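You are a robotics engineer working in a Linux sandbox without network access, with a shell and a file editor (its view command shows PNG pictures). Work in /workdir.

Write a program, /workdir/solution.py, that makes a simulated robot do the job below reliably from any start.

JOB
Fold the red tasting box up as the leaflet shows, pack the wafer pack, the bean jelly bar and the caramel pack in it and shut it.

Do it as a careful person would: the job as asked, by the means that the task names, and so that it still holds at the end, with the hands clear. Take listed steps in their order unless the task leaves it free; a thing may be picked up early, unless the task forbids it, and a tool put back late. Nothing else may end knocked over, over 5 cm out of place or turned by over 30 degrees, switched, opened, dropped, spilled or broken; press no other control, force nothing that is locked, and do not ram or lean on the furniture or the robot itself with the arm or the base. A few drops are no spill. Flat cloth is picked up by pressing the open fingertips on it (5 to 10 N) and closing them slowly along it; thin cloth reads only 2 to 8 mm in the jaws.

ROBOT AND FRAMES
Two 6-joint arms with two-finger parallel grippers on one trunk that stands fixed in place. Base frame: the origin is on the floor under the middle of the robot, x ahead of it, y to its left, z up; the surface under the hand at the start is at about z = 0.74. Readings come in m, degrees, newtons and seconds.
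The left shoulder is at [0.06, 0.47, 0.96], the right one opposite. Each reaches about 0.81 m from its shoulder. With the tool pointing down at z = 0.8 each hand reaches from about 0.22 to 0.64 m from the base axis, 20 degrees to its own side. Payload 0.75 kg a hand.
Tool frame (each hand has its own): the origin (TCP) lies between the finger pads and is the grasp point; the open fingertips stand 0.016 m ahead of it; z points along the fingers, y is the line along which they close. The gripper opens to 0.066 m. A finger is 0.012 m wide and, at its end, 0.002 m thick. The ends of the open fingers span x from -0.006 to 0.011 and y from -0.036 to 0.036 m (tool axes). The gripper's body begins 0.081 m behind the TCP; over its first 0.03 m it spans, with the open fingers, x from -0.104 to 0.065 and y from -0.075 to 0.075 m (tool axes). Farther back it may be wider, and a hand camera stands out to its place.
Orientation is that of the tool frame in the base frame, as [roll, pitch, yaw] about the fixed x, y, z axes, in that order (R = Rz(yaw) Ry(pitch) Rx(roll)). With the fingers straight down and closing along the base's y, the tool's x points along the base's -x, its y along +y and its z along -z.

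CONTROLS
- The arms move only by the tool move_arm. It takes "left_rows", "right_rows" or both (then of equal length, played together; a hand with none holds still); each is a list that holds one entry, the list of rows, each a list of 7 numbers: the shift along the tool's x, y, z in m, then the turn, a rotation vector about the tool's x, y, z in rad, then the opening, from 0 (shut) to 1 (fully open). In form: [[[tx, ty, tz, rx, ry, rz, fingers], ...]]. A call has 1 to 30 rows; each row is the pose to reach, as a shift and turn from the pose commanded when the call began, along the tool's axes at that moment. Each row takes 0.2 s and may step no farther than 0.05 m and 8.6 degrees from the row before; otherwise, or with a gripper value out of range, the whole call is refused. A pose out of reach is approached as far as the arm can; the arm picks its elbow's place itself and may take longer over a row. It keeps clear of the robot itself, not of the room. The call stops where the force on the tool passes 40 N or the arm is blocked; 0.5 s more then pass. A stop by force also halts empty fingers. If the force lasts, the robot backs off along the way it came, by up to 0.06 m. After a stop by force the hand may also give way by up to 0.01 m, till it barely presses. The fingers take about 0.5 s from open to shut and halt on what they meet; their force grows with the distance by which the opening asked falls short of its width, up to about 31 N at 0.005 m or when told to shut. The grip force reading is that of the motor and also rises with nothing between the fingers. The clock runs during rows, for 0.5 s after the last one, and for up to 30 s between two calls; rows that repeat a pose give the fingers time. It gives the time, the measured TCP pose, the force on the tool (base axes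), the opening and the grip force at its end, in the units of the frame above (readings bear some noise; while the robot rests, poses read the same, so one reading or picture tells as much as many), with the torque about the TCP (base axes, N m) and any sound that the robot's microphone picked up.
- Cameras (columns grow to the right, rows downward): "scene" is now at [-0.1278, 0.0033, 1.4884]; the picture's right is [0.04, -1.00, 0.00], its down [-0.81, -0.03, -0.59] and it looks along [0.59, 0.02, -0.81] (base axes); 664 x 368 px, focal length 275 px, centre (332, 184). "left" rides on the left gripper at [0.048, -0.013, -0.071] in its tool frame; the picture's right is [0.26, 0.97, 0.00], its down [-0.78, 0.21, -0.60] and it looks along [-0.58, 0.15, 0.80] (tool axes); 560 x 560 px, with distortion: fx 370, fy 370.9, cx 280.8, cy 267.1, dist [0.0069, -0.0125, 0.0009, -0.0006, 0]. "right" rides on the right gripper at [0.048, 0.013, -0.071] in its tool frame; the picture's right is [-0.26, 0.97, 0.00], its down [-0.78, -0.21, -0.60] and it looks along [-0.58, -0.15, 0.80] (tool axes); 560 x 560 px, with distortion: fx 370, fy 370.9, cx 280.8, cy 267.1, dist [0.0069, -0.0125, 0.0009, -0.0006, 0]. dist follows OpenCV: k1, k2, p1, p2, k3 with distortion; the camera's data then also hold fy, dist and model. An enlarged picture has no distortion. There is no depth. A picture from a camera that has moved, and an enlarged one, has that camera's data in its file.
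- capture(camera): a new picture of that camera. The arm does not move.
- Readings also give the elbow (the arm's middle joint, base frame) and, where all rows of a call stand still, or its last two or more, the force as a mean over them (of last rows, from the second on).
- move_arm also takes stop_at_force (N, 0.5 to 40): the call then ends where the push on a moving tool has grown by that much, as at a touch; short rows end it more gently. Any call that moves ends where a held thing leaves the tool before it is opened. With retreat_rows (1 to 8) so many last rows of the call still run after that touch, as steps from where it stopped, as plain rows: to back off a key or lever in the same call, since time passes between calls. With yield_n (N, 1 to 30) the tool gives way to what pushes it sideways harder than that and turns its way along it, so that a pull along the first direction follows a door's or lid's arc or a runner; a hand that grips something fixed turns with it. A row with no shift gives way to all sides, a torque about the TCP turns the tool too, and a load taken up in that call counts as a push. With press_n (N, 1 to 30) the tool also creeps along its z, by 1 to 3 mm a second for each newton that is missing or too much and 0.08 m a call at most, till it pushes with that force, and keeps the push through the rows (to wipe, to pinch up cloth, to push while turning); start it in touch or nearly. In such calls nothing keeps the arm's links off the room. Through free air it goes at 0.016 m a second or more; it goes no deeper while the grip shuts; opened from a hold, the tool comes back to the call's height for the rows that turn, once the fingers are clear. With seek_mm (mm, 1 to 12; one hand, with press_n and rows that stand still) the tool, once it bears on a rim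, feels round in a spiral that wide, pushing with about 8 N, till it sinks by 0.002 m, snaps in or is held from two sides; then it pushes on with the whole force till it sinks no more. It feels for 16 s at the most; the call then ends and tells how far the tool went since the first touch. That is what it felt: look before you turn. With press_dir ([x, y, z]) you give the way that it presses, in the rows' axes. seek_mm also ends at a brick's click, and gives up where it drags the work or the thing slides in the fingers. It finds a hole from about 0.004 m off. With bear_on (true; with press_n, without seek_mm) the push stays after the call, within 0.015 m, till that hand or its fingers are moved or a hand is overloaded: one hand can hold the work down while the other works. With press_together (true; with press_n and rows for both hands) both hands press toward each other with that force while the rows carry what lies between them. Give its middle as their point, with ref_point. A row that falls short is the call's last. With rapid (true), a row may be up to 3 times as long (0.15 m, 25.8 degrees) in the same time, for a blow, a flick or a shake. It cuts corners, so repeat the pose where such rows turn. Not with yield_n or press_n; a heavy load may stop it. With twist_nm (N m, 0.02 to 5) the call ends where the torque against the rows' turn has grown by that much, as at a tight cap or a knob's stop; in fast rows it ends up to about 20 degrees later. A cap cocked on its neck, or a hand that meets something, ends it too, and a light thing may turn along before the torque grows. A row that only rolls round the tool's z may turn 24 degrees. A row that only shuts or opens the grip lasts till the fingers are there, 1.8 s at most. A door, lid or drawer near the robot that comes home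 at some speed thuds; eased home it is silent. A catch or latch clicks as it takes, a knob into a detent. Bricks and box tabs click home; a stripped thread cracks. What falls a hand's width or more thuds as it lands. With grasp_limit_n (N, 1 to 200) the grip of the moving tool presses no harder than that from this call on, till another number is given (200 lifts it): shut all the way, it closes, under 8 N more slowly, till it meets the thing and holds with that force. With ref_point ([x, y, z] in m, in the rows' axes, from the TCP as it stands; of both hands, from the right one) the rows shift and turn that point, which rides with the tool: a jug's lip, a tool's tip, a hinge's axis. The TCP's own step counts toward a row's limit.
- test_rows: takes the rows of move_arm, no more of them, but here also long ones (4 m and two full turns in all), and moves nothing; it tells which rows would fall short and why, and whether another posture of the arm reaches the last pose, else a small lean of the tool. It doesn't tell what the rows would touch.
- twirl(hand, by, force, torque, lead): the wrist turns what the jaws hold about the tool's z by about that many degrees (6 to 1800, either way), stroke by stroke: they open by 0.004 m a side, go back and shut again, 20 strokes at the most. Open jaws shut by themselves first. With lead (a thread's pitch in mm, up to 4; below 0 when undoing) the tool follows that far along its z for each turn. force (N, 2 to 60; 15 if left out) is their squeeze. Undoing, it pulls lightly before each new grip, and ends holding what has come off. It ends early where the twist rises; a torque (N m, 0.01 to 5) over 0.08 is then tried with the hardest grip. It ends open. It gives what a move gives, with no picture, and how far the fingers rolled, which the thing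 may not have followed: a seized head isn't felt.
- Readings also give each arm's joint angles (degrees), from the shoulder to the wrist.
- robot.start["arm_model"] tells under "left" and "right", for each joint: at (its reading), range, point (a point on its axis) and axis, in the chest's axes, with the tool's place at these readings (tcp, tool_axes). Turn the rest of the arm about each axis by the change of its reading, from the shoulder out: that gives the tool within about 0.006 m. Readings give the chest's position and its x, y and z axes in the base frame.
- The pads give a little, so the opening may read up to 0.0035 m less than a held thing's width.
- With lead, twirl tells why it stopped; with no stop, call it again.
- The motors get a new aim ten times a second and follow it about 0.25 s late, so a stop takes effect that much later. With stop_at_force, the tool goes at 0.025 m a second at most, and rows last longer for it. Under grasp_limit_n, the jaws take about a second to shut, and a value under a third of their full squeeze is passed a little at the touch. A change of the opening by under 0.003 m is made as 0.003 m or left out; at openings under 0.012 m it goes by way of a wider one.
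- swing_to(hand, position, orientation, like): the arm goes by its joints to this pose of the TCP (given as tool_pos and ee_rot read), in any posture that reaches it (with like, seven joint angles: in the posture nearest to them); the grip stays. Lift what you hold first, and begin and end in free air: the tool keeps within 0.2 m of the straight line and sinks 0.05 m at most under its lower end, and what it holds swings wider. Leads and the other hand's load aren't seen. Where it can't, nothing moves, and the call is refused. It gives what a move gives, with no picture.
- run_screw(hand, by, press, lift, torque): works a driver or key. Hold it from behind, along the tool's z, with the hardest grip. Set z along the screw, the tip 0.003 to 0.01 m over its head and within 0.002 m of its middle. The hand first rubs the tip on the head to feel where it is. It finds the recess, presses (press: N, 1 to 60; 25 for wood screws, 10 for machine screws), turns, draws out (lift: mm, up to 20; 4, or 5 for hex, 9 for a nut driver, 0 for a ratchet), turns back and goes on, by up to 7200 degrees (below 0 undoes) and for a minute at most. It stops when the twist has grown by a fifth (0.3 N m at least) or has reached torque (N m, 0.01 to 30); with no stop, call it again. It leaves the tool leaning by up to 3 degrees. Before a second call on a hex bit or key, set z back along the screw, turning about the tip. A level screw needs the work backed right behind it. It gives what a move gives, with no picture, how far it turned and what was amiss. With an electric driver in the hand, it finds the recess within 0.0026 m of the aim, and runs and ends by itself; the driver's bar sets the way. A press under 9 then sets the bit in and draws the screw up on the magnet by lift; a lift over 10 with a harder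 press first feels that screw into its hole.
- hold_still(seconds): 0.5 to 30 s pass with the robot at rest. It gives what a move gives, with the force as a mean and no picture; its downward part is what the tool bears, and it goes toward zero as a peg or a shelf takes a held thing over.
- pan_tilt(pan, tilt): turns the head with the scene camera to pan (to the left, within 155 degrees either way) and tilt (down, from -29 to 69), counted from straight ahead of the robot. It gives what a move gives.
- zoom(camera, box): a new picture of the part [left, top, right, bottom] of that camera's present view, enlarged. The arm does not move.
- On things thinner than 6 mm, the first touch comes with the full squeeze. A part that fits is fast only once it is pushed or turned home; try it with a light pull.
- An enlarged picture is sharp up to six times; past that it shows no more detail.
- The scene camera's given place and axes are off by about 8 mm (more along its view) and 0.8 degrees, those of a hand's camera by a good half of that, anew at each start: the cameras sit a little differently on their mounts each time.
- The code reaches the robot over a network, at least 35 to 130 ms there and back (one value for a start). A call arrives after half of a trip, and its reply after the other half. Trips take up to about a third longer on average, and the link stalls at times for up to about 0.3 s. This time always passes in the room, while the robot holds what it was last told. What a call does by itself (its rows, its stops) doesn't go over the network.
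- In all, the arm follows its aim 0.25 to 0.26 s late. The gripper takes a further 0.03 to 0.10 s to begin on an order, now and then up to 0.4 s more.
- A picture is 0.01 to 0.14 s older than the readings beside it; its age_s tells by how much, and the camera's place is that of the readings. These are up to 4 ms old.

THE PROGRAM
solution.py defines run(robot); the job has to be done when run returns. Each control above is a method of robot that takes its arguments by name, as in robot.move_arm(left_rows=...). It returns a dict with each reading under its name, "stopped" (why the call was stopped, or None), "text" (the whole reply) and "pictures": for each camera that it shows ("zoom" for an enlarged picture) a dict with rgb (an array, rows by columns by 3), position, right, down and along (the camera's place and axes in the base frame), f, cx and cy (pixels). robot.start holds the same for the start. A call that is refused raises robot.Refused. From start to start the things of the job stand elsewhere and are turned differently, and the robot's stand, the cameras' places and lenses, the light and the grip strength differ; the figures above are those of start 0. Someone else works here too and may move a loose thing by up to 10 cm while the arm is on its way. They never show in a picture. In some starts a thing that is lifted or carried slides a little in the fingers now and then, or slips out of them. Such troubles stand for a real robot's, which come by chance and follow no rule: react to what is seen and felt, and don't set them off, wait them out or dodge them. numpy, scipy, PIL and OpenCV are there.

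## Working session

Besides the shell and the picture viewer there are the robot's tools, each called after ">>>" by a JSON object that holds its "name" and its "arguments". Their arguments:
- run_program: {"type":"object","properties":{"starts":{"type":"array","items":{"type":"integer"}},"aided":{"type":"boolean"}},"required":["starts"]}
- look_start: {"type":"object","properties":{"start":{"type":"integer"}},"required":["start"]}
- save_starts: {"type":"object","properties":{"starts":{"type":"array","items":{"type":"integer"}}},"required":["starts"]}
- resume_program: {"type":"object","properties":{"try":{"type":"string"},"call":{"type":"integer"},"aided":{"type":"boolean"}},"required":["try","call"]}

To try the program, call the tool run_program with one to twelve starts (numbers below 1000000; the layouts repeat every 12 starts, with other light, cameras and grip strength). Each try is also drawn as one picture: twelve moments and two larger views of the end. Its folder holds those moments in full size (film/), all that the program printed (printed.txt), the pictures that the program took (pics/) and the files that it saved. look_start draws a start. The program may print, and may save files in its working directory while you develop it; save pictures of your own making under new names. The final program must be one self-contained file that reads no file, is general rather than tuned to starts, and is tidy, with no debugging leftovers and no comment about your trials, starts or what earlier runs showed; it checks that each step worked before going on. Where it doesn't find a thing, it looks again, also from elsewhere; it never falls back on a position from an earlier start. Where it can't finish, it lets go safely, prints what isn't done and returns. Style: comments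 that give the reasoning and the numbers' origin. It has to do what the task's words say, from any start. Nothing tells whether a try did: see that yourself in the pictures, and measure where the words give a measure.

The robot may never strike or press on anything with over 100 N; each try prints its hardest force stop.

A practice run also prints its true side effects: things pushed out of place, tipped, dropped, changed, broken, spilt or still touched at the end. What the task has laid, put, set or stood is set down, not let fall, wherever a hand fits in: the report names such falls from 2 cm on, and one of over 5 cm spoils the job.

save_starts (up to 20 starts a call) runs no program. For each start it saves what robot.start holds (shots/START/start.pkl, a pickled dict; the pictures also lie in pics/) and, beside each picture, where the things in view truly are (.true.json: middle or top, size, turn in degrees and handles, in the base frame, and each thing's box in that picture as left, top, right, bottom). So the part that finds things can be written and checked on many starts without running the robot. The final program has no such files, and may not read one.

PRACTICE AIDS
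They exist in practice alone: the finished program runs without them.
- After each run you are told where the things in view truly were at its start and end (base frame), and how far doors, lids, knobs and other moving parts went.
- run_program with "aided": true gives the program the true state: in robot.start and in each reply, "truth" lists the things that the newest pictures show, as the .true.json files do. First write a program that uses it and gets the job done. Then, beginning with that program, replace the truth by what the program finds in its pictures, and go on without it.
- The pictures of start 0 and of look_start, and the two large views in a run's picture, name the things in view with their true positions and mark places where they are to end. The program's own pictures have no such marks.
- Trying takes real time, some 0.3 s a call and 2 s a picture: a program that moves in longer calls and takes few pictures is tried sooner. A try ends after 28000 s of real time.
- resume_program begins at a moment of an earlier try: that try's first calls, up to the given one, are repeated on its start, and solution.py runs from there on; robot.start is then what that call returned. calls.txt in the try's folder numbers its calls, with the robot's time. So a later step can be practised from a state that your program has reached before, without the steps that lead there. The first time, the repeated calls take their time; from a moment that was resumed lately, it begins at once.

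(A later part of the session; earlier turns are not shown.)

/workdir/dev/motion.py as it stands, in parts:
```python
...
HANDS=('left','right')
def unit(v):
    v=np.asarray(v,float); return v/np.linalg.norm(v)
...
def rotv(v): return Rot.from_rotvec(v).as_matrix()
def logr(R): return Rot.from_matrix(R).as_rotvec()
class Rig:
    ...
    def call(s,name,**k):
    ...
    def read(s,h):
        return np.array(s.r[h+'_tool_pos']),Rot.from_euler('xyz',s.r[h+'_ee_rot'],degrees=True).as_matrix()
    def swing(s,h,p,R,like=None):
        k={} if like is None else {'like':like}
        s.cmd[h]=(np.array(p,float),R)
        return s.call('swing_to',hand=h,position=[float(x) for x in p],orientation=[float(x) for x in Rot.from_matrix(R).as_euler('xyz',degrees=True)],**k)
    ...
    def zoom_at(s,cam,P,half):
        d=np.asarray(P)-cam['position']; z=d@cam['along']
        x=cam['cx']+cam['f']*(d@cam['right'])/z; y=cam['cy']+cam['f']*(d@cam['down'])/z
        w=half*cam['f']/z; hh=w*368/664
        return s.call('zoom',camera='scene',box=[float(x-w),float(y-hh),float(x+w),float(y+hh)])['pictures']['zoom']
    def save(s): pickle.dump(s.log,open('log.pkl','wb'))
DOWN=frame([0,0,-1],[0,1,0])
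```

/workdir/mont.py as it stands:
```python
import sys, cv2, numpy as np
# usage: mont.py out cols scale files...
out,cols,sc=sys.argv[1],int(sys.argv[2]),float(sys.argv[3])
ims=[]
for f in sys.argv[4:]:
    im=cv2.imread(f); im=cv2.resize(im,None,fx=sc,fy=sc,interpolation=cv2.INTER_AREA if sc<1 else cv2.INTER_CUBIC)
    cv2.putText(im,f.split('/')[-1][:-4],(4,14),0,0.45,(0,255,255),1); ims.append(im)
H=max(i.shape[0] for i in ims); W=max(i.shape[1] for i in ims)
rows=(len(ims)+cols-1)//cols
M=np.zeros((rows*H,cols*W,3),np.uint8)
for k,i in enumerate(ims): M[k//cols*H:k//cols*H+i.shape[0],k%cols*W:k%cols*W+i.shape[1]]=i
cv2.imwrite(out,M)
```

View /workdir/pics/rect.png

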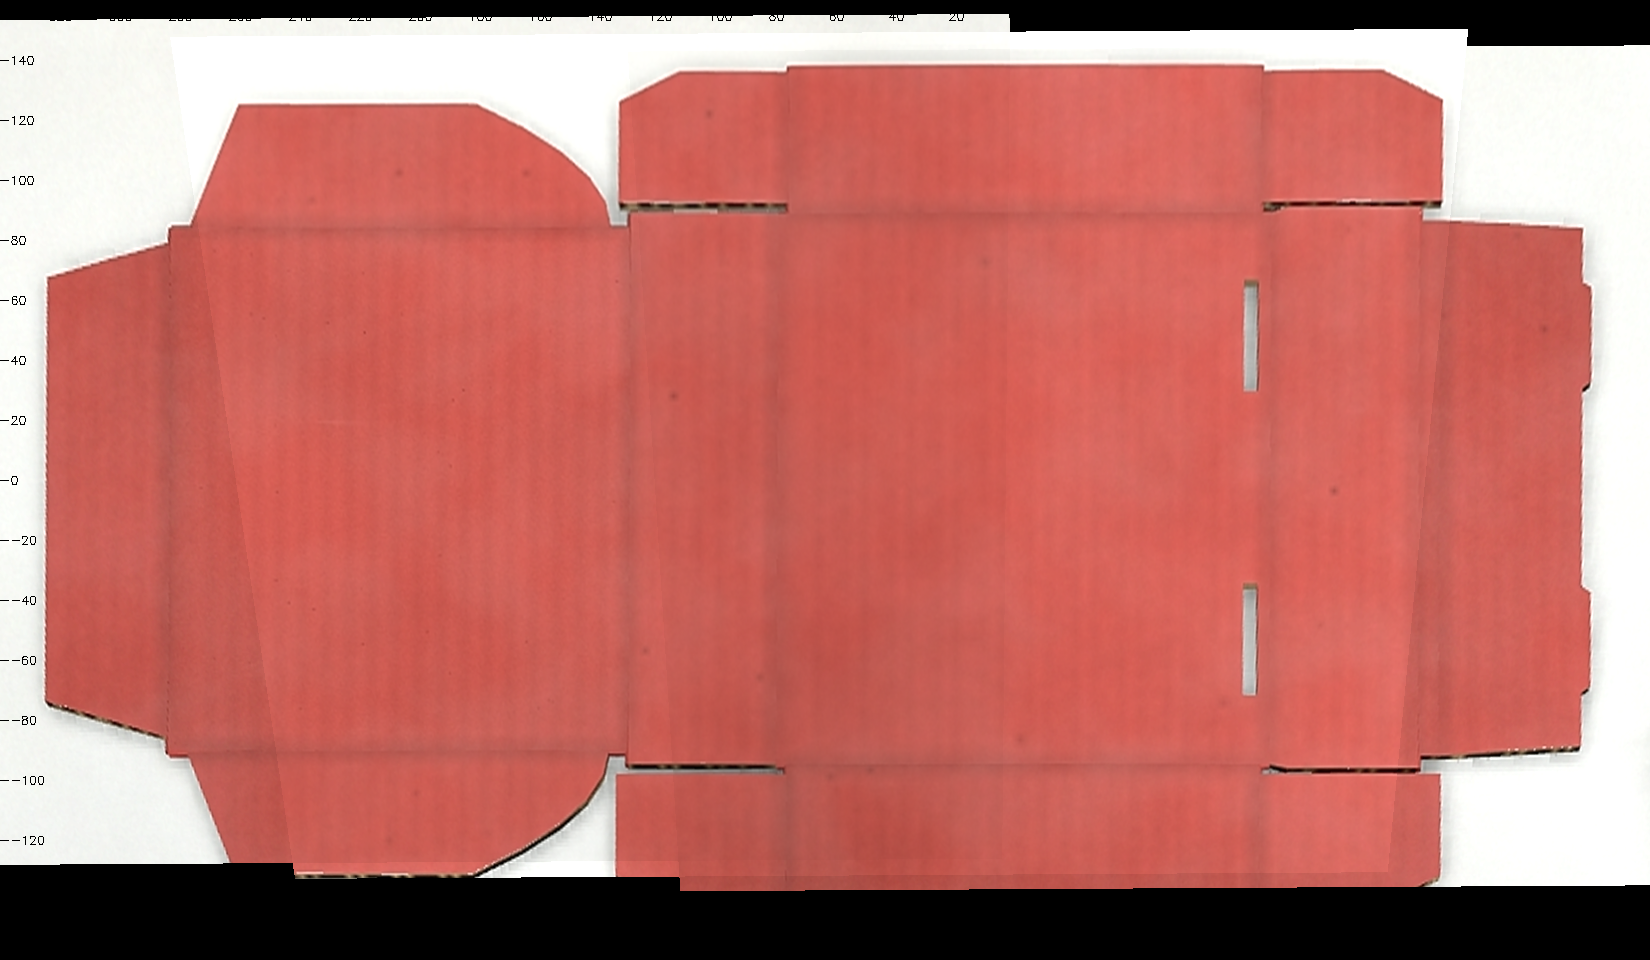

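```bash
cd /workdir; cat > dev/model.py <<'EOF'
# ---- box model (mm in the flat blank's frame) ----
T2=0.0015
def _mirror(half): return half+[(-u,v) for u,v in half[::-1]]
def _flip(poly): return [(-u,v) for u,v in poly[::-1]]
_SIDE=[(91.5,-78.2),(140.8,-78.2),(140.8,78.2),(91.5,78.2)]
_BEAR=[(95,78.2),(138.8,78.2),(138.8,113.3),(129,133.3),(95,133.3)]
_FEAR=[(95,-78.2),(95,-137.8),(129,-137.8),(138.8,-118.5),(138.8,-78.2)]
_WING=[(87.1,136.7),(94.6,138),(103.5,143.3),(111.6,152.7),(120.5,166.7),(128,181),(128,260.3),(87.1,276.3)]
# name: parent, hinge point, hinge axis, outline (counter-clockwise from above)
PANELS={
 'floor':(None,None,None,_mirror([(91.5,-81.5),(91.5,81.5)])),
 'far':('floor',(91.5,0),(0,-1,0),_SIDE),
 'near':('floor',(-91.5,0),(0,1,0),_flip(_SIDE)),
 'far_b':('far',(0,78.2),(1,0,0),_BEAR),
 'near_b':('near',(0,78.2),(1,0,0),_flip(_BEAR)),
 'far_f':('far',(0,-78.2),(-1,0,0),_FEAR),
 'near_f':('near',(0,-78.2),(-1,0,0),_flip(_FEAR)),
 'front':('floor',(0,-81.5),(-1,0,0),_mirror([(93,-130.6),(93,-81.5)])),
 'rim':('front',(0,-130.6),(-1,0,0),_mirror([(89.3,-137.5),(89.3,-130.6)])),
 'inner':('rim',(0,-137.5),(-1,0,0),_mirror([(32.5,-183.8),(34.5,-186.6),(66.5,-186.6),(68.5,-183.8),(86.5,-183.8),(89,-137.5)])),
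 'back':('floor',(0,81.5),(1,0,0),_mirror([(92,81.5),(92,130.6)])),
 'lid':('back',(0,130.6),(1,0,0),_mirror([(87.4,130.6),(87.4,283.6)])),
 'far_w':('lid',(87.1,0),(0,-1,0),_WING),
 'near_w':('lid',(-87.1,0),(0,1,0),_flip(_WING)),
 'flap':('lid',(0,283.6),(1,0,0),_mirror([(82.3,283.6),(70.6,324)])),
}
HINGES=[n for n in PANELS if n!='floor']
def panel_frames(R0,p0,ang):
    out={'floor':(R0,p0)}
    for n in HINGES:
        par,pt,ax,_=PANELS[n]; R,p=out[par]
        H=rotv(np.array(ax,float)*np.radians(ang.get(n,0.0))); c=np.array([pt[0],pt[1],0])/1000
        out[n]=(R@H,p+R@(c-H@c))
    return out
class Cam:
    def __init__(s,pic):
        s.p=np.array(pic['position'],float); M=np.array([pic['right'],pic['down'],pic['along']],float).T
        u,_,vt=np.linalg.svd(M); s.R=u@vt
        s.fx=pic['f']; s.fy=pic.get('fy',pic['f']); s.cx=pic['cx']; s.cy=pic['cy']; s.dist=pic.get('dist'); s.rgb=pic.get('rgb')
    def project(s,P,R=None,p=None):
        Q=(np.asarray(P)-(s.p if p is None else p))@(s.R if R is None else R)
        z=np.maximum(Q[...,2],1e-3); x=Q[...,0]/z; y=Q[...,1]/z
        if s.dist is not None:
            k1,k2,p1,p2,k3=s.dist; r2=np.minimum(x*x+y*y,2.0); k=1+r2*(k1+r2*(k2+r2*k3))
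            x,y=x*k+2*p1*x*y+p2*(r2+2*x*x),y*k+p1*(r2+2*y*y)+2*p2*x*y
        return np.stack([s.cx+s.fx*x-0.5,s.cy+s.fy*y-0.5],-1)
EOF
cat > dv.py <<'EOF'
exec(open('/workdir/dev/motion.py').read()); exec(open('/workdir/dev/model.py').read())
import glob, os
def loadpic(f):
    d=json.load(open(f[:-4]+'.json')); d['rgb']=cv2.imread(f)[...,::-1].copy(); return d
EOF
cat > cal1.py <<'EOF'
exec(open('dv.py').read())
from scipy.optimize import least_squares
from scipy import ndimage as ndi
R0=rotv([0,0,np.radians(1.94)]); p0=np.array([0.473,-0.003,0.7415])
# outline samples of the flat blank
S=4; M=np.zeros((600*S,320*S),'u1')
for n,(a,b,c,poly) in PANELS.items(): cv2.fillPoly(M,[np.round((np.array(poly)+[160,220])*S*16).astype('i4')],1,shift=4)
for sg in(1,-1): cv2.fillPoly(M,[np.round((np.array([(32*sg,-72.7),(69*sg,-72.7),(69*sg,-77.7),(32*sg,-77.7)])+[160,220])*S).astype('i4')],0)
sd=(ndi.distance_transform_edt(1-M)-ndi.distance_transform_edt(M))/S
def backproj(cam,px,R,p):
    K=np.array([[cam.fx,0,cam.cx-0.5],[0,cam.fy,cam.cy-0.5],[0,0,1]])
    xy=cv2.undistortPoints(px[:,None].astype('f8'),K,None if cam.dist is None else np.array(cam.dist,float))[:,0]
    d=np.c_[xy,np.ones(len(xy))]@R.T; t=(0.743-p[2])/d[:,2]
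    return ((p+d*t[:,None])-p0)@R0, t
log=pickle.load(open('runs/003_start0/log.pkl','rb'))
caps=[(i,l) for i,l in enumerate(log) if l[1]=='capture'][4:]
fs=sorted(glob.glob('runs/003_start0/pics/0*_[lr]*.png'))[6:]
for f,(i,l) in zip(fs,caps):
    cam=Cam(loadpic(f)); im=cv2.GaussianBlur(cam.rgb.astype('f4'),(0,0),0.8); h=f.split('_')[-1][:-4]
    red=(im[...,0]-im[...,1])/(im.sum(2)+20); m=(red>0.13).astype('u1')
    dark=cv2.morphologyEx(((im.max(2)<75)&(m==0)).astype('u1'),cv2.MORPH_OPEN,np.ones((9,9))); dark=cv2.dilate(dark,np.ones((15,15)))
    cs,_=cv2.findContours(m,cv2.RETR_LIST,cv2.CHAIN_APPROX_NONE); px=np.vstack([c[:,0] for c in cs if len(c)>60])
    px=px[(dark[px[:,1],px[:,0]]==0)&(px.min(1)>3)&(px.max(1)<556)].astype(float)
    r=log[i-1][3]; tp=np.array(r[h+'_tool_pos']); tR=Rot.from_euler('xyz',r[h+'_ee_rot'],degrees=True).as_matrix()
    def res(x):
        D=rotv(x[3:]); q,t=backproj(cam,px,D@cam.R,tp+x[:3]+D@(cam.p-tp))
        return np.r_[ndi.map_coordinates(sd,[(q[:,1]*1000+220)*S,(q[:,0]*1000+160)*S],order=1,mode='nearest')*0.37/np.abs(t),x[:3]*30,x[3:]*3]
    x=np.zeros(6)
    for sc in (20,5,1.5): x=least_squares(res,x,loss='cauchy',f_scale=sc,x_scale=[.01]*3+[.05]*3,diff_step=None).x
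    e=res(x)
    print(h,tp,'q',r[h+'_joint angles'],'\n   dp',np.round(x[:3]*1000,1),'tool',np.round(tR.T@x[:3]*1000,1),'drot',np.round(np.degrees(x[3:]),1),'tool',np.round(np.degrees(tR.T@x[3:]),1),'med',np.round(np.median(abs(e)),2),len(px))
EOF
python3 cal1.py
```

```text
right [ 0.4191 -0.0548  0.9098] q [49.0, 45.1, 0.0, 48.6, 0.3, 87.7, 48.8] 
   dp [-6.4 -3.5  9.4] tool [ 6.6 -3.6 -9.2] drot [ 0.7  2.3 -0.4] tool [-0.7  2.3  0.4] med 0.56 864
right [ 0.4206 -0.0541  0.9088] q [49.1, 45.5, 0.0, 48.2, -0.1, 87.6, -130.2] 
   dp [ 11.2 -11.9   7.3] tool [11.2 11.9 -7.2] drot [ 0.1  4.2 -0.8] tool [ 0.1 -4.2  0.7] med 0.5 826
right [ 0.4192 -0.0066  0.8269] q [50.9, 39.0, 0.0, 81.5, 7.2, 32.1, 139.3] 
   dp [ 9.6 -6.6  8.9] tool [-2.2 11.9 -8.2] drot [ 0.5  3.1 -1.7] tool [ 2.1 -0.3  2.9] med 0.54 875
right [ 0.4182 -0.0068  0.827 ] q [51.0, 38.9, 0.0, 81.7, 7.3, 32.0, -39.9] 
   dp [  -0.4 -125.5  -14.2] tool [119.9 -11.9 -38.1] drot [ 5.3 -1.1  7.5] tool [-2.3 -6.9 -5.8] med 5.01 623
right [0.3513 0.0463 0.814 ] q [70.6, 42.8, 0.0, 86.6, -69.9, 33.5, -61.5] 
   dp [ 17.2 -22.9  11. ] tool [20.1 22.9 -3.4] drot [-0.7  0.9 -3.3] tool [-2.8 -0.3  2. ] med 0.59 522
left [0.4154 0.1537 0.9115] q [41.6, 28.0, 0.0, 78.5, 0.2, 75.0, 41.1] 
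   dp [-3.1 -0.3 -2.2] tool [ 3.  -0.4  2.3] drot [ 3.7 -4.   2.6] tool [-3.7 -4.  -2.7] med 10.96 1537
left [0.4172 0.153  0.9116] q [41.6, 28.3, 0.0, 78.1, 0.0, 75.0, -137.9] 
   dp [ 5.  -2.1  0. ] tool [ 5.   2.2 -0.1] drot [ 3.7 -3.   3. ] tool [ 3.6  3.  -3.1] med 0.47 574
left [0.4189 0.1052 0.8328] q [42.3, 27.1, 0.0, 102.5, 20.1, 24.5, 119.6] 
   dp [-7.9 -9.6 -1.8] tool [7.8 9.1 3.6] drot [ 1.6 -0.7  0.8] tool [ 1.  -1.6 -0. ] med 0.68 1180
left [0.4176 0.1056 0.8327] q [42.4, 27.0, 0.0, 102.8, 20.0, 24.5, -59.7] 
   dp [-4.7 -2.  -5. ] tool [ 0.4 -5.9  4.1] drot [ 1.5 -0.1  0.4] tool [-0.3  1.5  0.1] med 0.7 624
left [0.3508 0.0532 0.815 ] q [65.9, 30.6, 0.0, 111.8, -94.1, 28.5, -37.2] 
   dp [ -7.  -18.2   5.5] tool [-1.3 20.1 -2.6] drot [-1.2 -0.7 -1.2] tool [-1.7  0.6  0.2] med 0.62 728
```

```bash
cd /workdir
cat > dev/kin.py <<'EOF'
# ---- arm kinematics (canonical joints: left arm's 1st, 4th, 6th negated) ----
SH={'left':np.array([0.06,0.47,0.96]),'right':np.array([0.06,-0.47,0.96])}
SIGN={'left':np.array([-1,1,1,-1,1,-1.]),'right':np.ones(6)}
QLO=np.radians([-175,-104,2,-175,-105,-175]); QHI=np.radians([175,70,178,175,126,175])
L_UP,OFF_UP,L_FORE,L_TOOL=0.30594,np.radians(11.31),0.300,0.1997
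R_TOOL=np.array([[0,0,1.],[0,1,0],[-1,0,0]])
def rx(a): c,s=np.cos(a),np.sin(a); return np.array([[1,0,0],[0,c,-s],[0,s,c]])
def ry(a): c,s=np.cos(a),np.sin(a); return np.array([[c,0,s],[0,1,0],[-s,0,c]])
def rz(a): c,s=np.cos(a),np.sin(a); return np.array([[c,-s,0],[s,c,0],[0,0,1]])
def chain(h,q):
    A=rz(q[0]); el=SH[h]+A@ry(q[1]+OFF_UP)@np.array([0,0,L_UP])
    B=A@ry(q[1]+q[2]-np.pi/2); wr=el+L_FORE*B[:,0]
    C=B@rx(q[3]); D=C@ry(q[4]); E=D@rx(q[5])
    return wr+L_TOOL*E[:,0],E@R_TOOL,np.array([SH[h],SH[h],el,wr,wr,wr]),np.array([[0,0,1.],A[:,1],A[:,1],B[:,0],C[:,1],D[:,0]])
def fk(h,q): return chain(h,q)[:2]
def ik(h,p,R,near=None):
    w=p-L_TOOL*R[:,2]-SH[h]; q1=np.arctan2(w[1],w[0]); r=np.hypot(w[0],w[1]); d=np.linalg.norm(w)
    c=(L_UP**2+d*d-L_FORE**2)/(2*L_UP*d)
    if abs(c)>1: return None
    up=np.arctan2(r,w[2])-np.arccos(c)
    pitch=np.arctan2(L_UP*np.cos(up)-w[2],r-L_UP*np.sin(up))
    q2=up-OFF_UP; q3=pitch-q2+np.pi/2
    M=(rz(q1)@ry(pitch)).T@R@R_TOOL.T
    q5=np.arccos(np.clip(M[0,0],-1,1)); q4=np.arctan2(M[1,0],-M[2,0]); q6=np.arctan2(M[0,1],M[0,2])
    q=np.array([q1,q2,q3,q4,q5,q6])
    if near is not None:
        alt=np.array([q1,q2,q3,q4-np.pi*np.sign(q4),-q5,q6-np.pi*np.sign(q6)])
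        if np.abs(alt-near).sum()<np.abs(q-near).sum(): q=alt
    return q
def joints(r,h):
    return np.radians(np.delete(np.array(r[h+'_joint angles'],float),2))*SIGN[h]
def like(h,q): return [float(x) for x in np.insert(np.degrees(q*SIGN[h]),2,0)]
EOF
cat > dv.py <<'EOF'
for _f in ('motion','kin','model'): exec(open(f'/workdir/dev/{_f}.py').read())
import glob, os
def loadpic(f):
    d=json.load(open(f[:-4]+'.json')); d['rgb']=cv2.imread(f)[...,::-1].copy(); return d
EOF
python3 - <<'EOF'
exec(open('dv.py').read())
log=pickle.load(open('runs/003_start0/log.pkl','rb'))
for n,name,cmd,r in log[::3]:
    if 'left_tool_pos' not in r: continue
    for h in HANDS[n>33 and 0 or 1:][:1]:
        q=joints(r,h); p,R=fk(h,q); tp=np.array(r[h+'_tool_pos']); tR=Rot.from_euler('xyz',r[h+'_ee_rot'],degrees=True).as_matrix()
        qc=ik(h,*cmd[h],q)
        print(n,h,np.round((tp-p)*1000,1),np.round(np.degrees(logr(tR@R.T)),2),np.round(np.degrees(ik(h,tp,tR,q)-q),2),'lag',np.round(np.degrees(q-qc),2), r['chest position'])
EOF
```

```text
1 right [-0.3 -0.  -0.1] [ 0.04 -0.06  0.01] [ 0.04 -0.1   0.16 -0.02 -0.12  0.03] lag [ 0.01  0.13 -0.22 -0.07 -0.05  0.02] [0.0001, -0.0, 0.96]
7 right [-0.7 -0.4 -0.4] [-0.08  0.12  0.04] [ 0.04 -0.06  0.15 -0.01 -0.    0.07] lag [-0.4   0.45 -0.09 -0.43  0.05 -0.25] [0.0001, -0.0, 0.96]
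10 right [-0.  -0.3  0.4] [ 0.01  0.05 -0.04] [-0.01 -0.11  0.07  0.02 -0.04  0.06] lag [-0.3   0.55  0.11 -0.53 -0.05  0.62] [0.0001, -0.0, 0.96]
19 right [-0.1 -0.2 -0.1] [-0.05  0.07  0.07] [-0.04 -0.03  0.02 -0.15 -0.    0.16] lag [-0.2   0.55  0.21  0.07 -0.35 -0.68] [0.0001, -0.0, 0.96]
22 right [-0.5 -0.4 -0.3] [ 0.01 -0.03 -0.12] [ 0.   -0.13  0.2  -0.01 -0.1   0.12] lag [ 0.29  1.03  1.02  0.3  -0.24  0.19] [0.0001, -0.0, 0.96]
28 right [-0.2  0.1  0.4] [-0.02  0.03  0.01] [ 0.02 -0.04 -0.02 -0.    0.09  0.02] lag [-0.33  2.19  0.12 -0.22  0.09 -0.24] [0.0001, -0.0, 0.96]
34 right [-0.7 -0.5 -0.1] [-0.04 -0.09 -0.12] [-0.06 -0.2   0.19 -0.05 -0.08  0.07] lag [ 0.44  0.94 -0.   -0.1  -0.14 -0.26] [0.0001, -0.0, 0.96]
37 right [-0.2  0.1 -0.2] [ 0.07 -0.1  -0.1 ] [-0.04 -0.09  0.11  0.07 -0.12  0.05] lag [ 0.14  0.74  0.2   0.   -0.04 -0.26] [0.0001, -0.0, 0.96]
43 right [-0.5 -0.  -0.4] [-0.03 -0.01 -0.08] [ 0.03 -0.09  0.15 -0.03 -0.06  0.11] lag [ 0.04  0.64  0.3   0.1  -0.04 -0.26] [0.0001, -0.0, 0.96]
```

```bash
cd /workdir; cat > dev/e2.py <<'EOF'
def run(robot):
    g=Rig(robot); cam=robot.start['pictures']['scene']; rng=np.random.default_rng(1)
    T={t['name']:t for t in robot.start['truth']}; b=T['red tasting box']; c=np.array(b['centre']); B=rz(np.radians(b['yaw']))
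    home={'left':[0.33,0.50,1.0],'right':[0.30,-0.45,1.0]}
    for h in HANDS: g.swing(h,home[h],DOWN)
    g.zoom_at(cam,c+B@[0,0.07,0],0.31)
    for h,sg in (('right',-1),('left',1)):
        qs=[]
        while len(qs)<18:
            q=np.radians([rng.uniform(-75,-20)*sg,rng.uniform(-10,50),rng.uniform(40,120),rng.uniform(-70,70),rng.uniform(25,100),rng.uniform(-170,170)])
            p,R=fk(h,q)
            if not(0.82<p[2]<0.97 and R[2,2]<-0.7 and p[0]<0.53): continue
            cp=p+R@[0.048,-0.013*sg,-0.071]; d=R@unit([-0.36,0.1*sg,0.93]); 
            if d[2]>-0.7: continue
            hit=B.T@(cp+d*(0.742-cp[2])/d[2]-c)
            if abs(hit[0])<0.09 and -0.13<hit[1]<0.25: qs.append(q)
        qs.sort(key=lambda q:q[5])
        for q in qs:
            try: g.swing(h,*fk(h,q),like=like(h,q))
            except robot.Refused as e: print(e); continue
            g.call('hold_still',seconds=0.5); g.call('capture',camera=h)
        g.swing(h,home[h],DOWN)
    g.save()
EOF
cat dev/motion.py dev/kin.py dev/e2.py > solution.py
```

```text
(no output)
```

>>> {"name": "run_program", "arguments": {"starts": [0,5,11], "aided": true}}

```text
start 0: the program ran to its end; ended at 111 s after 113 calls; force stops 0; side effects: none; picture: runs/004_start0/film.png
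truly, at the start (base frame, m): red tasting box middle [0.473, -0.003, 0.741], turned 2.0 degrees; wafer pack middle [0.492, -0.274, 0.75], turned -8.0 degrees; red tasting box inside top [0.473, -0.001, 0.743], turned 2.0 degrees; bean jelly bar middle [0.348, -0.263, 0.75], turned 17.0 degrees; caramel pack middle [0.549, 0.433, 0.749], turned -29.0 degrees; red tasting box left lid wing middle [0.36, 0.204, 0.741], turned to 0.0 degrees (shut 90.0, open 0.0); red tasting box left back ear middle [0.353, 0.099, 0.741], turned to 0.0 degrees (shut 90.0, open 0.0); red tasting box lid middle [0.466, 0.204, 0.741], turned to 0.0 degrees (shut 90.0, open 0.0); red tasting box back wall middle [0.469, 0.103, 0.741], turned to -0.0 degrees (shut 90.0, open 0.0); red tasting box lid flap middle [0.463, 0.3, 0.741], turned to 0.0 degrees (shut 90.0, open 0.0); red tasting box left side middle [0.356, -0.007, 0.741], turned to 0.0 degrees (shut 90.0, open 0.0); red tasting box right lid wing middle [0.572, 0.21, 0.741], turned to 0.0 degrees (shut 90.0, open 0.0); red tasting box right back ear middle [0.585, 0.106, 0.741], turned to 0.0 degrees (shut 90.0, open 0.0); red tasting box left front ear middle [0.36, -0.114, 0.741], turned to -0.0 degrees (shut 90.0, open 0.0); red tasting box right side middle [0.589, 0.0, 0.741], turned to 0.0 degrees (shut 90.0, open 0.0); red tasting box inner wall middle [0.478, -0.165, 0.741], turned to 0.0 degrees (shut 90.0, open 0.0)
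truly, at the end (base frame, m): red tasting box middle [0.473, -0.003, 0.741], turned 2.0 degrees; wafer pack middle [0.492, -0.274, 0.75], turned -8.0 degrees; red tasting box inside top [0.473, -0.001, 0.743], turned 2.0 degrees; bean jelly bar middle [0.348, -0.263, 0.75], turned 17.0 degrees; caramel pack middle [0.549, 0.433, 0.749], turned -29.0 degrees; short divider middle [0.307, -0.47, 0.762], turned -90.0 degrees; short divider middle [0.343, -0.47, 0.762], turned -90.0 degrees; short divider middle [0.379, -0.47, 0.762], turned -90.0 degrees; short divider stand middle [0.343, -0.47, 0.748], turned -90.0 degrees; clear cover middle [0.52, -0.47, 0.775], turned -90.0 degrees; red tasting box lid flap middle [0.463, 0.3, 0.741], turned to 0.0 degrees (shut 90.0, open 0.0); long divider middle [0.317, -0.76, 0.762], turned -90.0 degrees; long divider middle [0.353, -0.76, 0.762], turned -90.0 degrees; red tasting box left lid wing middle [0.36, 0.204, 0.741], turned to 0.0 degrees (shut 90.0, open 0.0); long divider stand middle [0.335, -0.76, 0.748], turned -90.0 degrees; red tasting box lid middle [0.466, 0.204, 0.741], turned to 0.0 degrees (shut 90.0, open 0.0)
truly, parts that move: red tasting box left lid wing turns from 90 (shut) to 0 (open) degrees: 0 at the start, 0 to 0 on the way, 0 at the end; red tasting box left back ear turns from 90 (shut) to 0 (open) degrees: 0 at the start, 0 to 0 on the way, 0 at the end; red tasting box lid turns from 90 (shut) to 0 (open) degrees: 0 at the start, 0 to 0 on the way, 0 at the end; red tasting box back wall turns from 90 (shut) to 0 (open) degrees: -0 at the start, -0 to -0 on the way, -0 at the end; red tasting box lid flap turns from 90 (shut) to 0 (open) degrees: 0 at the start, 0 to 0 on the way, 0 at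 the end; red tasting box left side turns from 90 (shut) to 0 (open) degrees: 0 at the start, 0 to 0 on the way, 0 at the end; red tasting box right lid wing turns from 90 (shut) to 0 (open) degrees: 0 at the start, 0 to 0 on the way, 0 at the end; red tasting box right back ear turns from 90 (shut) to 0 (open) degrees: 0 at the start, 0 to 0 on the way, 0 at the end

start 5: the program ran to its end; ended at 109 s after 113 calls; force stops 0; side effects: none; picture: runs/004_start5/film.png
truly, at the start (base frame, m): red tasting box middle [0.399, 0.015, 0.741], turned -6.0 degrees; wafer pack middle [0.604, -0.246, 0.75], turned 32.0 degrees; red tasting box inside top [0.399, 0.017, 0.743], turned -6.0 degrees; bean jelly bar middle [0.367, -0.227, 0.75], turned -24.0 degrees; caramel pack middle [0.348, 0.454, 0.749], turned -6.0 degrees; red tasting box inner wall middle [0.383, -0.146, 0.741], turned to 0.0 degrees (shut 90.0, open 0.0); red tasting box wall top middle [0.385, -0.118, 0.741], turned to -0.0 degrees (shut 90.0, open 0.0); red tasting box front wall middle [0.388, -0.091, 0.741], turned to -0.0 degrees (shut 90.0, open 0.0); red tasting box left front ear middle [0.273, -0.08, 0.741], turned to -0.0 degrees (shut 90.0, open 0.0); red tasting box right front ear middle [0.504, -0.104, 0.741], turned to -0.0 degrees (shut 90.0, open 0.0); red tasting box left back ear middle [0.295, 0.132, 0.741], turned to 0.0 degrees (shut 90.0, open 0.0); red tasting box back wall middle [0.41, 0.121, 0.741], turned to -0.0 degrees (shut 90.0, open 0.0); red tasting box left lid wing middle [0.316, 0.235, 0.741], turned to 0.0 degrees (shut 90.0, open 0.0); red tasting box lid middle [0.421, 0.221, 0.741], turned to 0.0 degrees (shut 90.0, open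 0.0); red tasting box left side middle [0.284, 0.027, 0.741], turned to 0.0 degrees (shut 90.0, open 0.0); red tasting box right side middle [0.515, 0.003, 0.741], turned to 0.0 degrees (shut 90.0, open 0.0)
truly, at the end (base frame, m): red tasting box middle [0.399, 0.015, 0.741], turned -6.0 degrees; wafer pack middle [0.604, -0.246, 0.75], turned 32.0 degrees; red tasting box inside top [0.399, 0.017, 0.743], turned -6.0 degrees; bean jelly bar middle [0.367, -0.227, 0.75], turned -24.0 degrees; caramel pack middle [0.348, 0.454, 0.749], turned -6.0 degrees; short divider middle [0.307, -0.47, 0.762], turned -90.0 degrees; short divider middle [0.343, -0.47, 0.762], turned -90.0 degrees; short divider middle [0.379, -0.47, 0.762], turned -90.0 degrees; short divider stand middle [0.343, -0.47, 0.748], turned -90.0 degrees; clear cover middle [0.52, -0.47, 0.775], turned -90.0 degrees; red tasting box lid flap middle [0.431, 0.317, 0.741], turned to 0.0 degrees (shut 90.0, open 0.0); red tasting box left lid wing middle [0.316, 0.235, 0.741], turned to 0.0 degrees (shut 90.0, open 0.0); red tasting box lid middle [0.421, 0.221, 0.741], turned to 0.0 degrees (shut 90.0, open 0.0); long divider middle [0.317, -0.76, 0.762], turned -90.0 degrees; long divider middle [0.353, -0.76, 0.762], turned -90.0 degrees; long divider stand middle [0.335, -0.76, 0.748], turned -90.0 degrees
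truly, parts that move: red tasting box inner wall turns from 90 (shut) to 0 (open) degrees: 0 at the start, 0 to 0 on the way, 0 at the end; red tasting box wall top turns from 90 (shut) to 0 (open) degrees: -0 at the start, -0 to -0 on the way, -0 at the end; red tasting box front wall turns from 90 (shut) to 0 (open) degrees: -0 at the start, -0 to -0 on the way, -0 at the end; red tasting box left front ear turns from 90 (shut) to 0 (open) degrees: -0 at the start, -0 to -0 on the way, -0 at the end; red tasting box right front ear turns from 90 (shut) to 0 (open) degrees: -0 at the start, -0 to -0 on the way, -0 at the end; red tasting box left back ear turns from 90 (shut) to 0 (open) degrees: 0 at the start, 0 to 0 on the way, 0 at the end; red tasting box back wall turns from 90 (shut) to 0 (open) degrees: -0 at the start, -0 to -0 on the way, -0 at the end; red tasting box left lid wing turns from 90 (shut) to 0 (open) degrees: 0 at the start, 0 to 0 on the way, 0 at the end

start 11: the program ran to its end; ended at 112 s after 113 calls; force stops 0; side effects: none; picture: runs/004_start11/film.png
truly, at the start (base frame, m): red tasting box middle [0.374, 0.034, 0.741], turned 0.0 degrees; wafer pack middle [0.477, -0.251, 0.75], turned -28.0 degrees; red tasting box inside top [0.374, 0.035, 0.743], turned 0.0 degrees; bean jelly bar middle [0.335, -0.228, 0.75], turned -2.0 degrees; caramel pack middle [0.373, 0.477, 0.749], turned 28.0 degrees; red tasting box inner wall middle [0.373, -0.128, 0.741], turned to 0.0 degrees (shut 90.0, open 0.0); red tasting box wall top middle [0.373, -0.1, 0.741], turned to -0.0 degrees (shut 90.0, open 0.0); red tasting box front wall middle [0.374, -0.073, 0.741], turned to -0.0 degrees (shut 90.0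, open 0.0); red tasting box left front ear middle [0.258, -0.073, 0.741], turned to -0.0 degrees (shut 90.0, open 0.0); red tasting box right front ear middle [0.49, -0.075, 0.741], turned to -0.0 degrees (shut 90.0, open 0.0); red tasting box left side middle [0.258, 0.035, 0.741], turned to 0.0 degrees (shut 90.0, open 0.0); red tasting box left back ear middle [0.259, 0.14, 0.741], turned to 0.0 degrees (shut 90.0, open 0.0); red tasting box back wall middle [0.375, 0.14, 0.741], turned to -0.0 degrees (shut 90.0, open 0.0); red tasting box left lid wing middle [0.27, 0.245, 0.741], turned to 0.0 degrees (shut 90.0, open 0.0); red tasting box right side middle [0.491, 0.033, 0.741], turned to 0.0 degrees (shut 90.0, open 0.0); red tasting box lid middle [0.376, 0.241, 0.741], turned to 0.0 degrees (shut 90.0, open 0.0)
truly, at the end (base frame, m): red tasting box middle [0.374, 0.034, 0.741], turned 0.0 degrees; wafer pack middle [0.477, -0.251, 0.75], turned -28.0 degrees; red tasting box inside top [0.374, 0.035, 0.743], turned 0.0 degrees; bean jelly bar middle [0.335, -0.228, 0.75], turned -2.0 degrees; caramel pack middle [0.373, 0.477, 0.749], turned 28.0 degrees; short divider middle [0.307, -0.47, 0.762], turned -90.0 degrees; short divider middle [0.343, -0.47, 0.762], turned -90.0 degrees; short divider middle [0.379, -0.47, 0.762], turned -90.0 degrees; short divider stand middle [0.343, -0.47, 0.748], turned -90.0 degrees; red tasting box lid flap middle [0.377, 0.337, 0.741], turned to 0.0 degrees (shut 90.0, open 0.0); clear cover middle [0.52, -0.47, 0.775], turned -90.0 degrees; red tasting box left lid wing middle [0.27, 0.245, 0.741], turned to 0.0 degrees (shut 90.0, open 0.0); red tasting box lid middle [0.376, 0.241, 0.741], turned to 0.0 degrees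 (shut 90.0, open 0.0); long divider middle [0.317, -0.76, 0.762], turned -90.0 degrees; red tasting box right lid wing middle [0.482, 0.243, 0.741], turned to 0.0 degrees (shut 90.0, open 0.0); long divider middle [0.353, -0.76, 0.762], turned -90.0 degrees
truly, parts that move: red tasting box inner wall turns from 90 (shut) to 0 (open) degrees: 0 at the start, 0 to 0 on the way, 0 at the end; red tasting box wall top turns from 90 (shut) to 0 (open) degrees: -0 at the start, -0 to -0 on the way, -0 at the end; red tasting box front wall turns from 90 (shut) to 0 (open) degrees: -0 at the start, -0 to -0 on the way, -0 at the end; red tasting box left front ear turns from 90 (shut) to 0 (open) degrees: -0 at the start, -0 to -0 on the way, -0 at the end; red tasting box right front ear turns from 90 (shut) to 0 (open) degrees: -0 at the start, -0 to -0 on the way, -0 at the end; red tasting box left side turns from 90 (shut) to 0 (open) degrees: 0 at the start, 0 to 0 on the way, 0 at the end; red tasting box left back ear turns from 90 (shut) to 0 (open) degrees: 0 at the start, 0 to 0 on the way, 0 at the end; red tasting box back wall turns from 90 (shut) to 0 (open) degrees: -0 at the start, -0 to -0 on the way, -0 at the end
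```

```bash
cd /workdir; cat > cal2.py <<'EOF'
exec(open('dv.py').read())
from scipy.optimize import least_squares
from scipy import ndimage as ndi
S=4; M=np.zeros((800*S,500*S),'u1'); O=np.array([250,330])
for n,(a,b,c,poly) in PANELS.items(): cv2.fillPoly(M,[np.round(((np.array(poly)+O)*S-0.5)*16).astype('i4')],1,shift=4)
for sg in(1,-1): cv2.fillPoly(M,[np.round((np.array([(32*sg,-72.7),(69*sg,-72.7),(69*sg,-77.7),(32*sg,-77.7)])+O)*S).astype('i4')],0)
sd=((ndi.distance_transform_edt(1-M)-ndi.distance_transform_edt(M))/S).astype('f4')
def rays(cam,px):
    K=np.array([[cam.fx,0,cam.cx-0.5],[0,cam.fy,cam.cy-0.5],[0,0,1]])
    xy=cv2.undistortPoints(px[:,None].astype('f8'),K,None if cam.dist is None else np.array(cam.dist,float))[:,0]
    return np.c_[xy,np.ones(len(xy))]
out=[]
for st,yaw,c in ((0,1.94,(0.473,-0.003)),(5,-6.1,(0.399,0.015)),(11,-0.5,(0.374,0.034))):
  R0=rz(np.radians(yaw)); p0=np.array([*c,0.7415])
  log=pickle.load(open(f'runs/004_start{st}/log.pkl','rb'))
  caps=[(i,l) for i,l in enumerate(log) if l[1]=='capture']
  fs=sorted(glob.glob(f'runs/004_start{st}/pics/*_[lr]*.png'))[2:]
  for f,(i,l) in zip(fs,caps):
    cam=Cam(loadpic(f)); im=cv2.GaussianBlur(cam.rgb.astype('f4'),(0,0),0.8); h=f.split('_')[-1][:-4]
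    red=(im[...,0]-im[...,1])/(im.sum(2)+20); lev=np.median(red[red>0.15]); m=(red>0.42*lev).astype('u1')
    dark=cv2.morphologyEx(((im.max(2)<75)&(m==0)).astype('u1'),cv2.MORPH_OPEN,np.ones((9,9))); dark=cv2.dilate(dark,np.ones((15,15)))
    cs,_=cv2.findContours(m,cv2.RETR_LIST,cv2.CHAIN_APPROX_NONE); px=np.vstack([c[:,0] for c in cs if len(c)>60])
    px=px[(dark[px[:,1],px[:,0]]==0)&(px.min(1)>3)&(px.max(1)<556)].astype(float)
    gy,gx=np.mgrid[4:560:8,4:560:8]; gp=np.c_[gx.ravel(),gy.ravel()]; gp=gp[(dark[gp[:,1],gp[:,0]]==0)]; lab=m[gp[:,1],gp[:,0]]*2.0-1
    r=log[i-1][3]; tp=np.array(r[h+'_tool_pos']); tR=Rot.from_euler('xyz',r[h+'_ee_rot'],degrees=True).as_matrix()
    E=rays(cam,px); G=rays(cam,gp)
    def look(x,ry_):
        D=rotv(x[3:]); p=tp+x[:3]+D@(cam.p-tp); d=ry_@(D@cam.R).T; t=(0.743-p[2])/np.minimum(d[:,2],-0.05)
        q=((p+d*t[:,None])-p0)@R0
        return ndi.map_coordinates(sd,[(q[:,1]*1000+O[1])*S-0.5,(q[:,0]*1000+O[0])*S-0.5],order=1,mode='nearest').astype('f8')*0.37/np.abs(t)
    def jac(fn):
        return lambda x: np.column_stack([(fn(x+d)-fn(x-d))/2/d.sum() for d in np.diag([2e-4]*3+[1e-3]*3)])
    coarse=lambda x: np.r_[np.maximum(look(x,G)*lab,0),x[:3]*200,x[3:]*60]
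    res=lambda x: np.r_[look(x,E),x[:3]*30,x[3:]*6]
    x=least_squares(coarse,np.zeros(6),jac(coarse),loss='cauchy',f_scale=15,x_scale=[.01]*3+[.05]*3).x
    for sc in (5,1.5): s=least_squares(res,x,jac(res),loss='cauchy',f_scale=sc,x_scale=[.01]*3+[.05]*3); x=s.x
    e=res(x); J=jac(res)(x)*(abs(e)<2)[:,None]; H=J.T@J/20
    D=rotv(x[3:]); out.append(dict(st=st,h=h,f=f,q=joints(r,h),qc=ik(h,*log[i-1][2][h],joints(r,h)),tp=tp,tR=tR,x=x,H=H,cp=cam.p,cR=cam.R,med=np.median(abs(e))))
    if st==0: print(st,h,np.round(np.degrees(joints(r,h))),'dp',np.round(x[:3]*1000,1),'drot',np.round(np.degrees(x[3:]),1),'med',np.round(np.median(abs(e)),2),'sd',np.round(np.sqrt(np.diag(np.linalg.inv(H)))[:3].max()*1000,1))
pickle.dump(out,open('cal2.pkl','wb'))
EOF
time python3 cal2.py
```

```text
0 right [  60.   34.   88.  -35.   59. -165.] dp [ 9.7 -9.3  8.2] drot [ 0.2  2.2 -3. ] med 0.72 sd 0.6
0 right [  50.   43.   66.  -20.   61. -149.] dp [ 10.7 -11.1   7.7] drot [ 0.3  3.3 -2. ] med 0.67 sd 0.5
0 right [  25.   19.  106.   22.   35. -122.] dp [  4.1 -12.3   4.9] drot [ 1.7  3.1 -1.1] med 0.95 sd 0.5
0 right [  60.   26.  102.  -40.   47. -118.] dp [ 10.7 -18.6   8.6] drot [ 1.3  2.3 -3.3] med 0.52 sd 0.6
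0 right [  55.    5.  118.  -40.   28. -117.] dp [ 11.6 -16.4   6. ] drot [-0.6  2.  -3. ] med 0.49 sd 1.2
0 right [  40.   41.   62.    1.   82. -107.] dp [  4.5 -12.2   8.8] drot [ 0.8  3.2 -1. ] med 0.49 sd 0.7
0 right [ 55.  42.  65. -14.  58. -78.] dp [  4.1 -17.2   5.9] drot [-0.2  3.  -1.8] med 0.59 sd 0.4
0 right [ 54.  44.  67.  -5.  61. -60.] dp [  1.  -16.    6.2] drot [ 0.1  3.1 -1.6] med 0.57 sd 0.5
0 right [ 58.  26. 105. -43.  43. -27.] dp [  1.9 -20.1   4.8] drot [-0.5  1.5 -3.2] med 0.7 sd 0.2
0 right [ 52.  15. 106.  23.  34.  13.] dp [-3.6 -7.3  6.9] drot [ 0.7  2.9 -1. ] med 0.79 sd 0.5
0 right [60. 24. 85.  0. 57. 26.] dp [-4.8 -9.1  6.2] drot [-0.2  2.8 -1.3] med 0.84 sd 0.5
0 right [48. 48. 53.  7. 73. 74.] dp [ 0.2 -1.1 11.4] drot [ 0.7  2.9 -0.7] med 0.57 sd 0.5
0 right [ 62.  49.  51.   1.  42. 105.] dp [ 4.1 -6.6  8.2] drot [-0.2  2.7 -0.9] med 0.58 sd 0.4
0 right [ 54.  22.  96. -15.  38. 112.] dp [ 1.9 -4.8  5.5] drot [ 0.   2.1 -1.9] med 0.54 sd 0.4
0 right [ 50.  36.  88. -13.  32. 121.] dp [ 4.8 -4.8  6.3] drot [ 0.1  2.  -1.9] med 0.72 sd 0.3
0 right [ 53.  40.  73. -17.  35. 124.] dp [-87.3 -30.  -62.6] drot [  0.8 -26.1  -4. ] med 19.53 sd 1.0
0 right [ 68.  37.  67. -27.  47. 160.] dp [ 8.4 -9.4  6.8] drot [-0.3  2.4 -2.1] med 0.6 sd 0.4
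0 right [ 73.  38.  60. -24.  68. 169.] dp [ 7.2 -8.   6.2] drot [-0.6  2.2 -1.8] med 0.65 sd 0.8
0 left [ -67.   40.   68.   26.   50. -144.] dp [ -5.2 -10.    0.6] drot [-0.2 -3.4  1.9] med 0.76 sd 0.3
0 left [-23.  34.  93. -49.  58. -85.] dp [-11.5  -3.8  -5.8] drot [4.4 1.1 0.6] med 0.6 sd 0.6
0 left [-66.  50.  53.  20.  69. -76.] dp [-2.4 -5.1 -0.7] drot [ 0.2 -4.7  2.6] med 27.93 sd 0.6
0 left [-46.  35.  62.  -8.  69. -57.] dp [-394.6  -16.1  100.8] drot [ 13.2 -23.    7.1] med 12.57 sd 7.6
0 left [-55.  47.  44. -14.  83. -42.] dp [-3.3 -0.2 -6. ] drot [ 3.7 -3.   3.9] med 0.58 sd 0.6
0 left [-55.  38.  78.  12.  76. -22.] dp [ 2.7 -1.2  1.8] drot [ 2.3 -5.2  1.8] med 0.82 sd 0.3
0 left [-60.  37.  88.  42.  60.  -9.] dp [ 2.8 -9.2  6. ] drot [-0.7 -4.9  0.5] med 0.9 sd 0.3
0 left [-27.  19. 116. -39.  31.  -0.] dp [-212.2   50.7   30.9] drot [ -0.3 -10.   -8.4] med 23.0 sd 10.6
0 left [-51.  45.  65.  30.  70.  25.] dp [-143.6  -26.2  -13.6] drot [  5.4 -29.3   4.3] med 29.67 sd 1.6
0 left [-49.  29.  96.   7.  47.  26.] dp [ 1.8 -2.6 -0.2] drot [ 2.  -2.6  1.3] med 0.72 sd 0.2
0 left [-49.  36.  83.  24.  36.  36.] dp [-19.9  72.  -14.5] drot [-8.4 -9.8 -9.3] med 18.73 sd 1.1
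0 left [-48.  18. 110.  60.  37.  76.] dp [  3.1 -15.3   8.1] drot [-0.9 -2.3 -0.2] med 0.48 sd 0.6
0 left [-47.  16. 102.   4.  27. 134.] dp [ 0.1 -9.6  3.2] drot [ 1.8 -0.5  0.8] med 0.54 sd 1.1
0 left [-53.  19.  99.  42.  35. 135.] dp [ -2.  -15.5   4.6] drot [ 0.  -2.5  0.9] med 0.52 sd 0.6
0 left [-52.  32.  91.  25.  39. 145.] dp [  1.1 -12.2   2.9] drot [ 0.5 -2.3  1.2] med 0.5 sd 0.5
0 left [-52.  23.  97.  42.  50. 150.] dp [  3.7 -16.1   6.2] drot [ 0.4 -3.5  1.1] med 0.53 sd 0.8
0 left [-56.  24.  95.  42.  52. 154.] dp [  2.6 -16.3   5.9] drot [ 0.1 -3.7  1.2] med 0.51 sd 0.7
0 left [-50.  49.  59.  -1.  63. 163.] dp [ 2.4 -5.5 -3. ] drot [ 2.7 -2.1  2.9] med 0.74 sd 0.7
real	0m17.550s
user	0m32.796s
sys	0m0.272s
```

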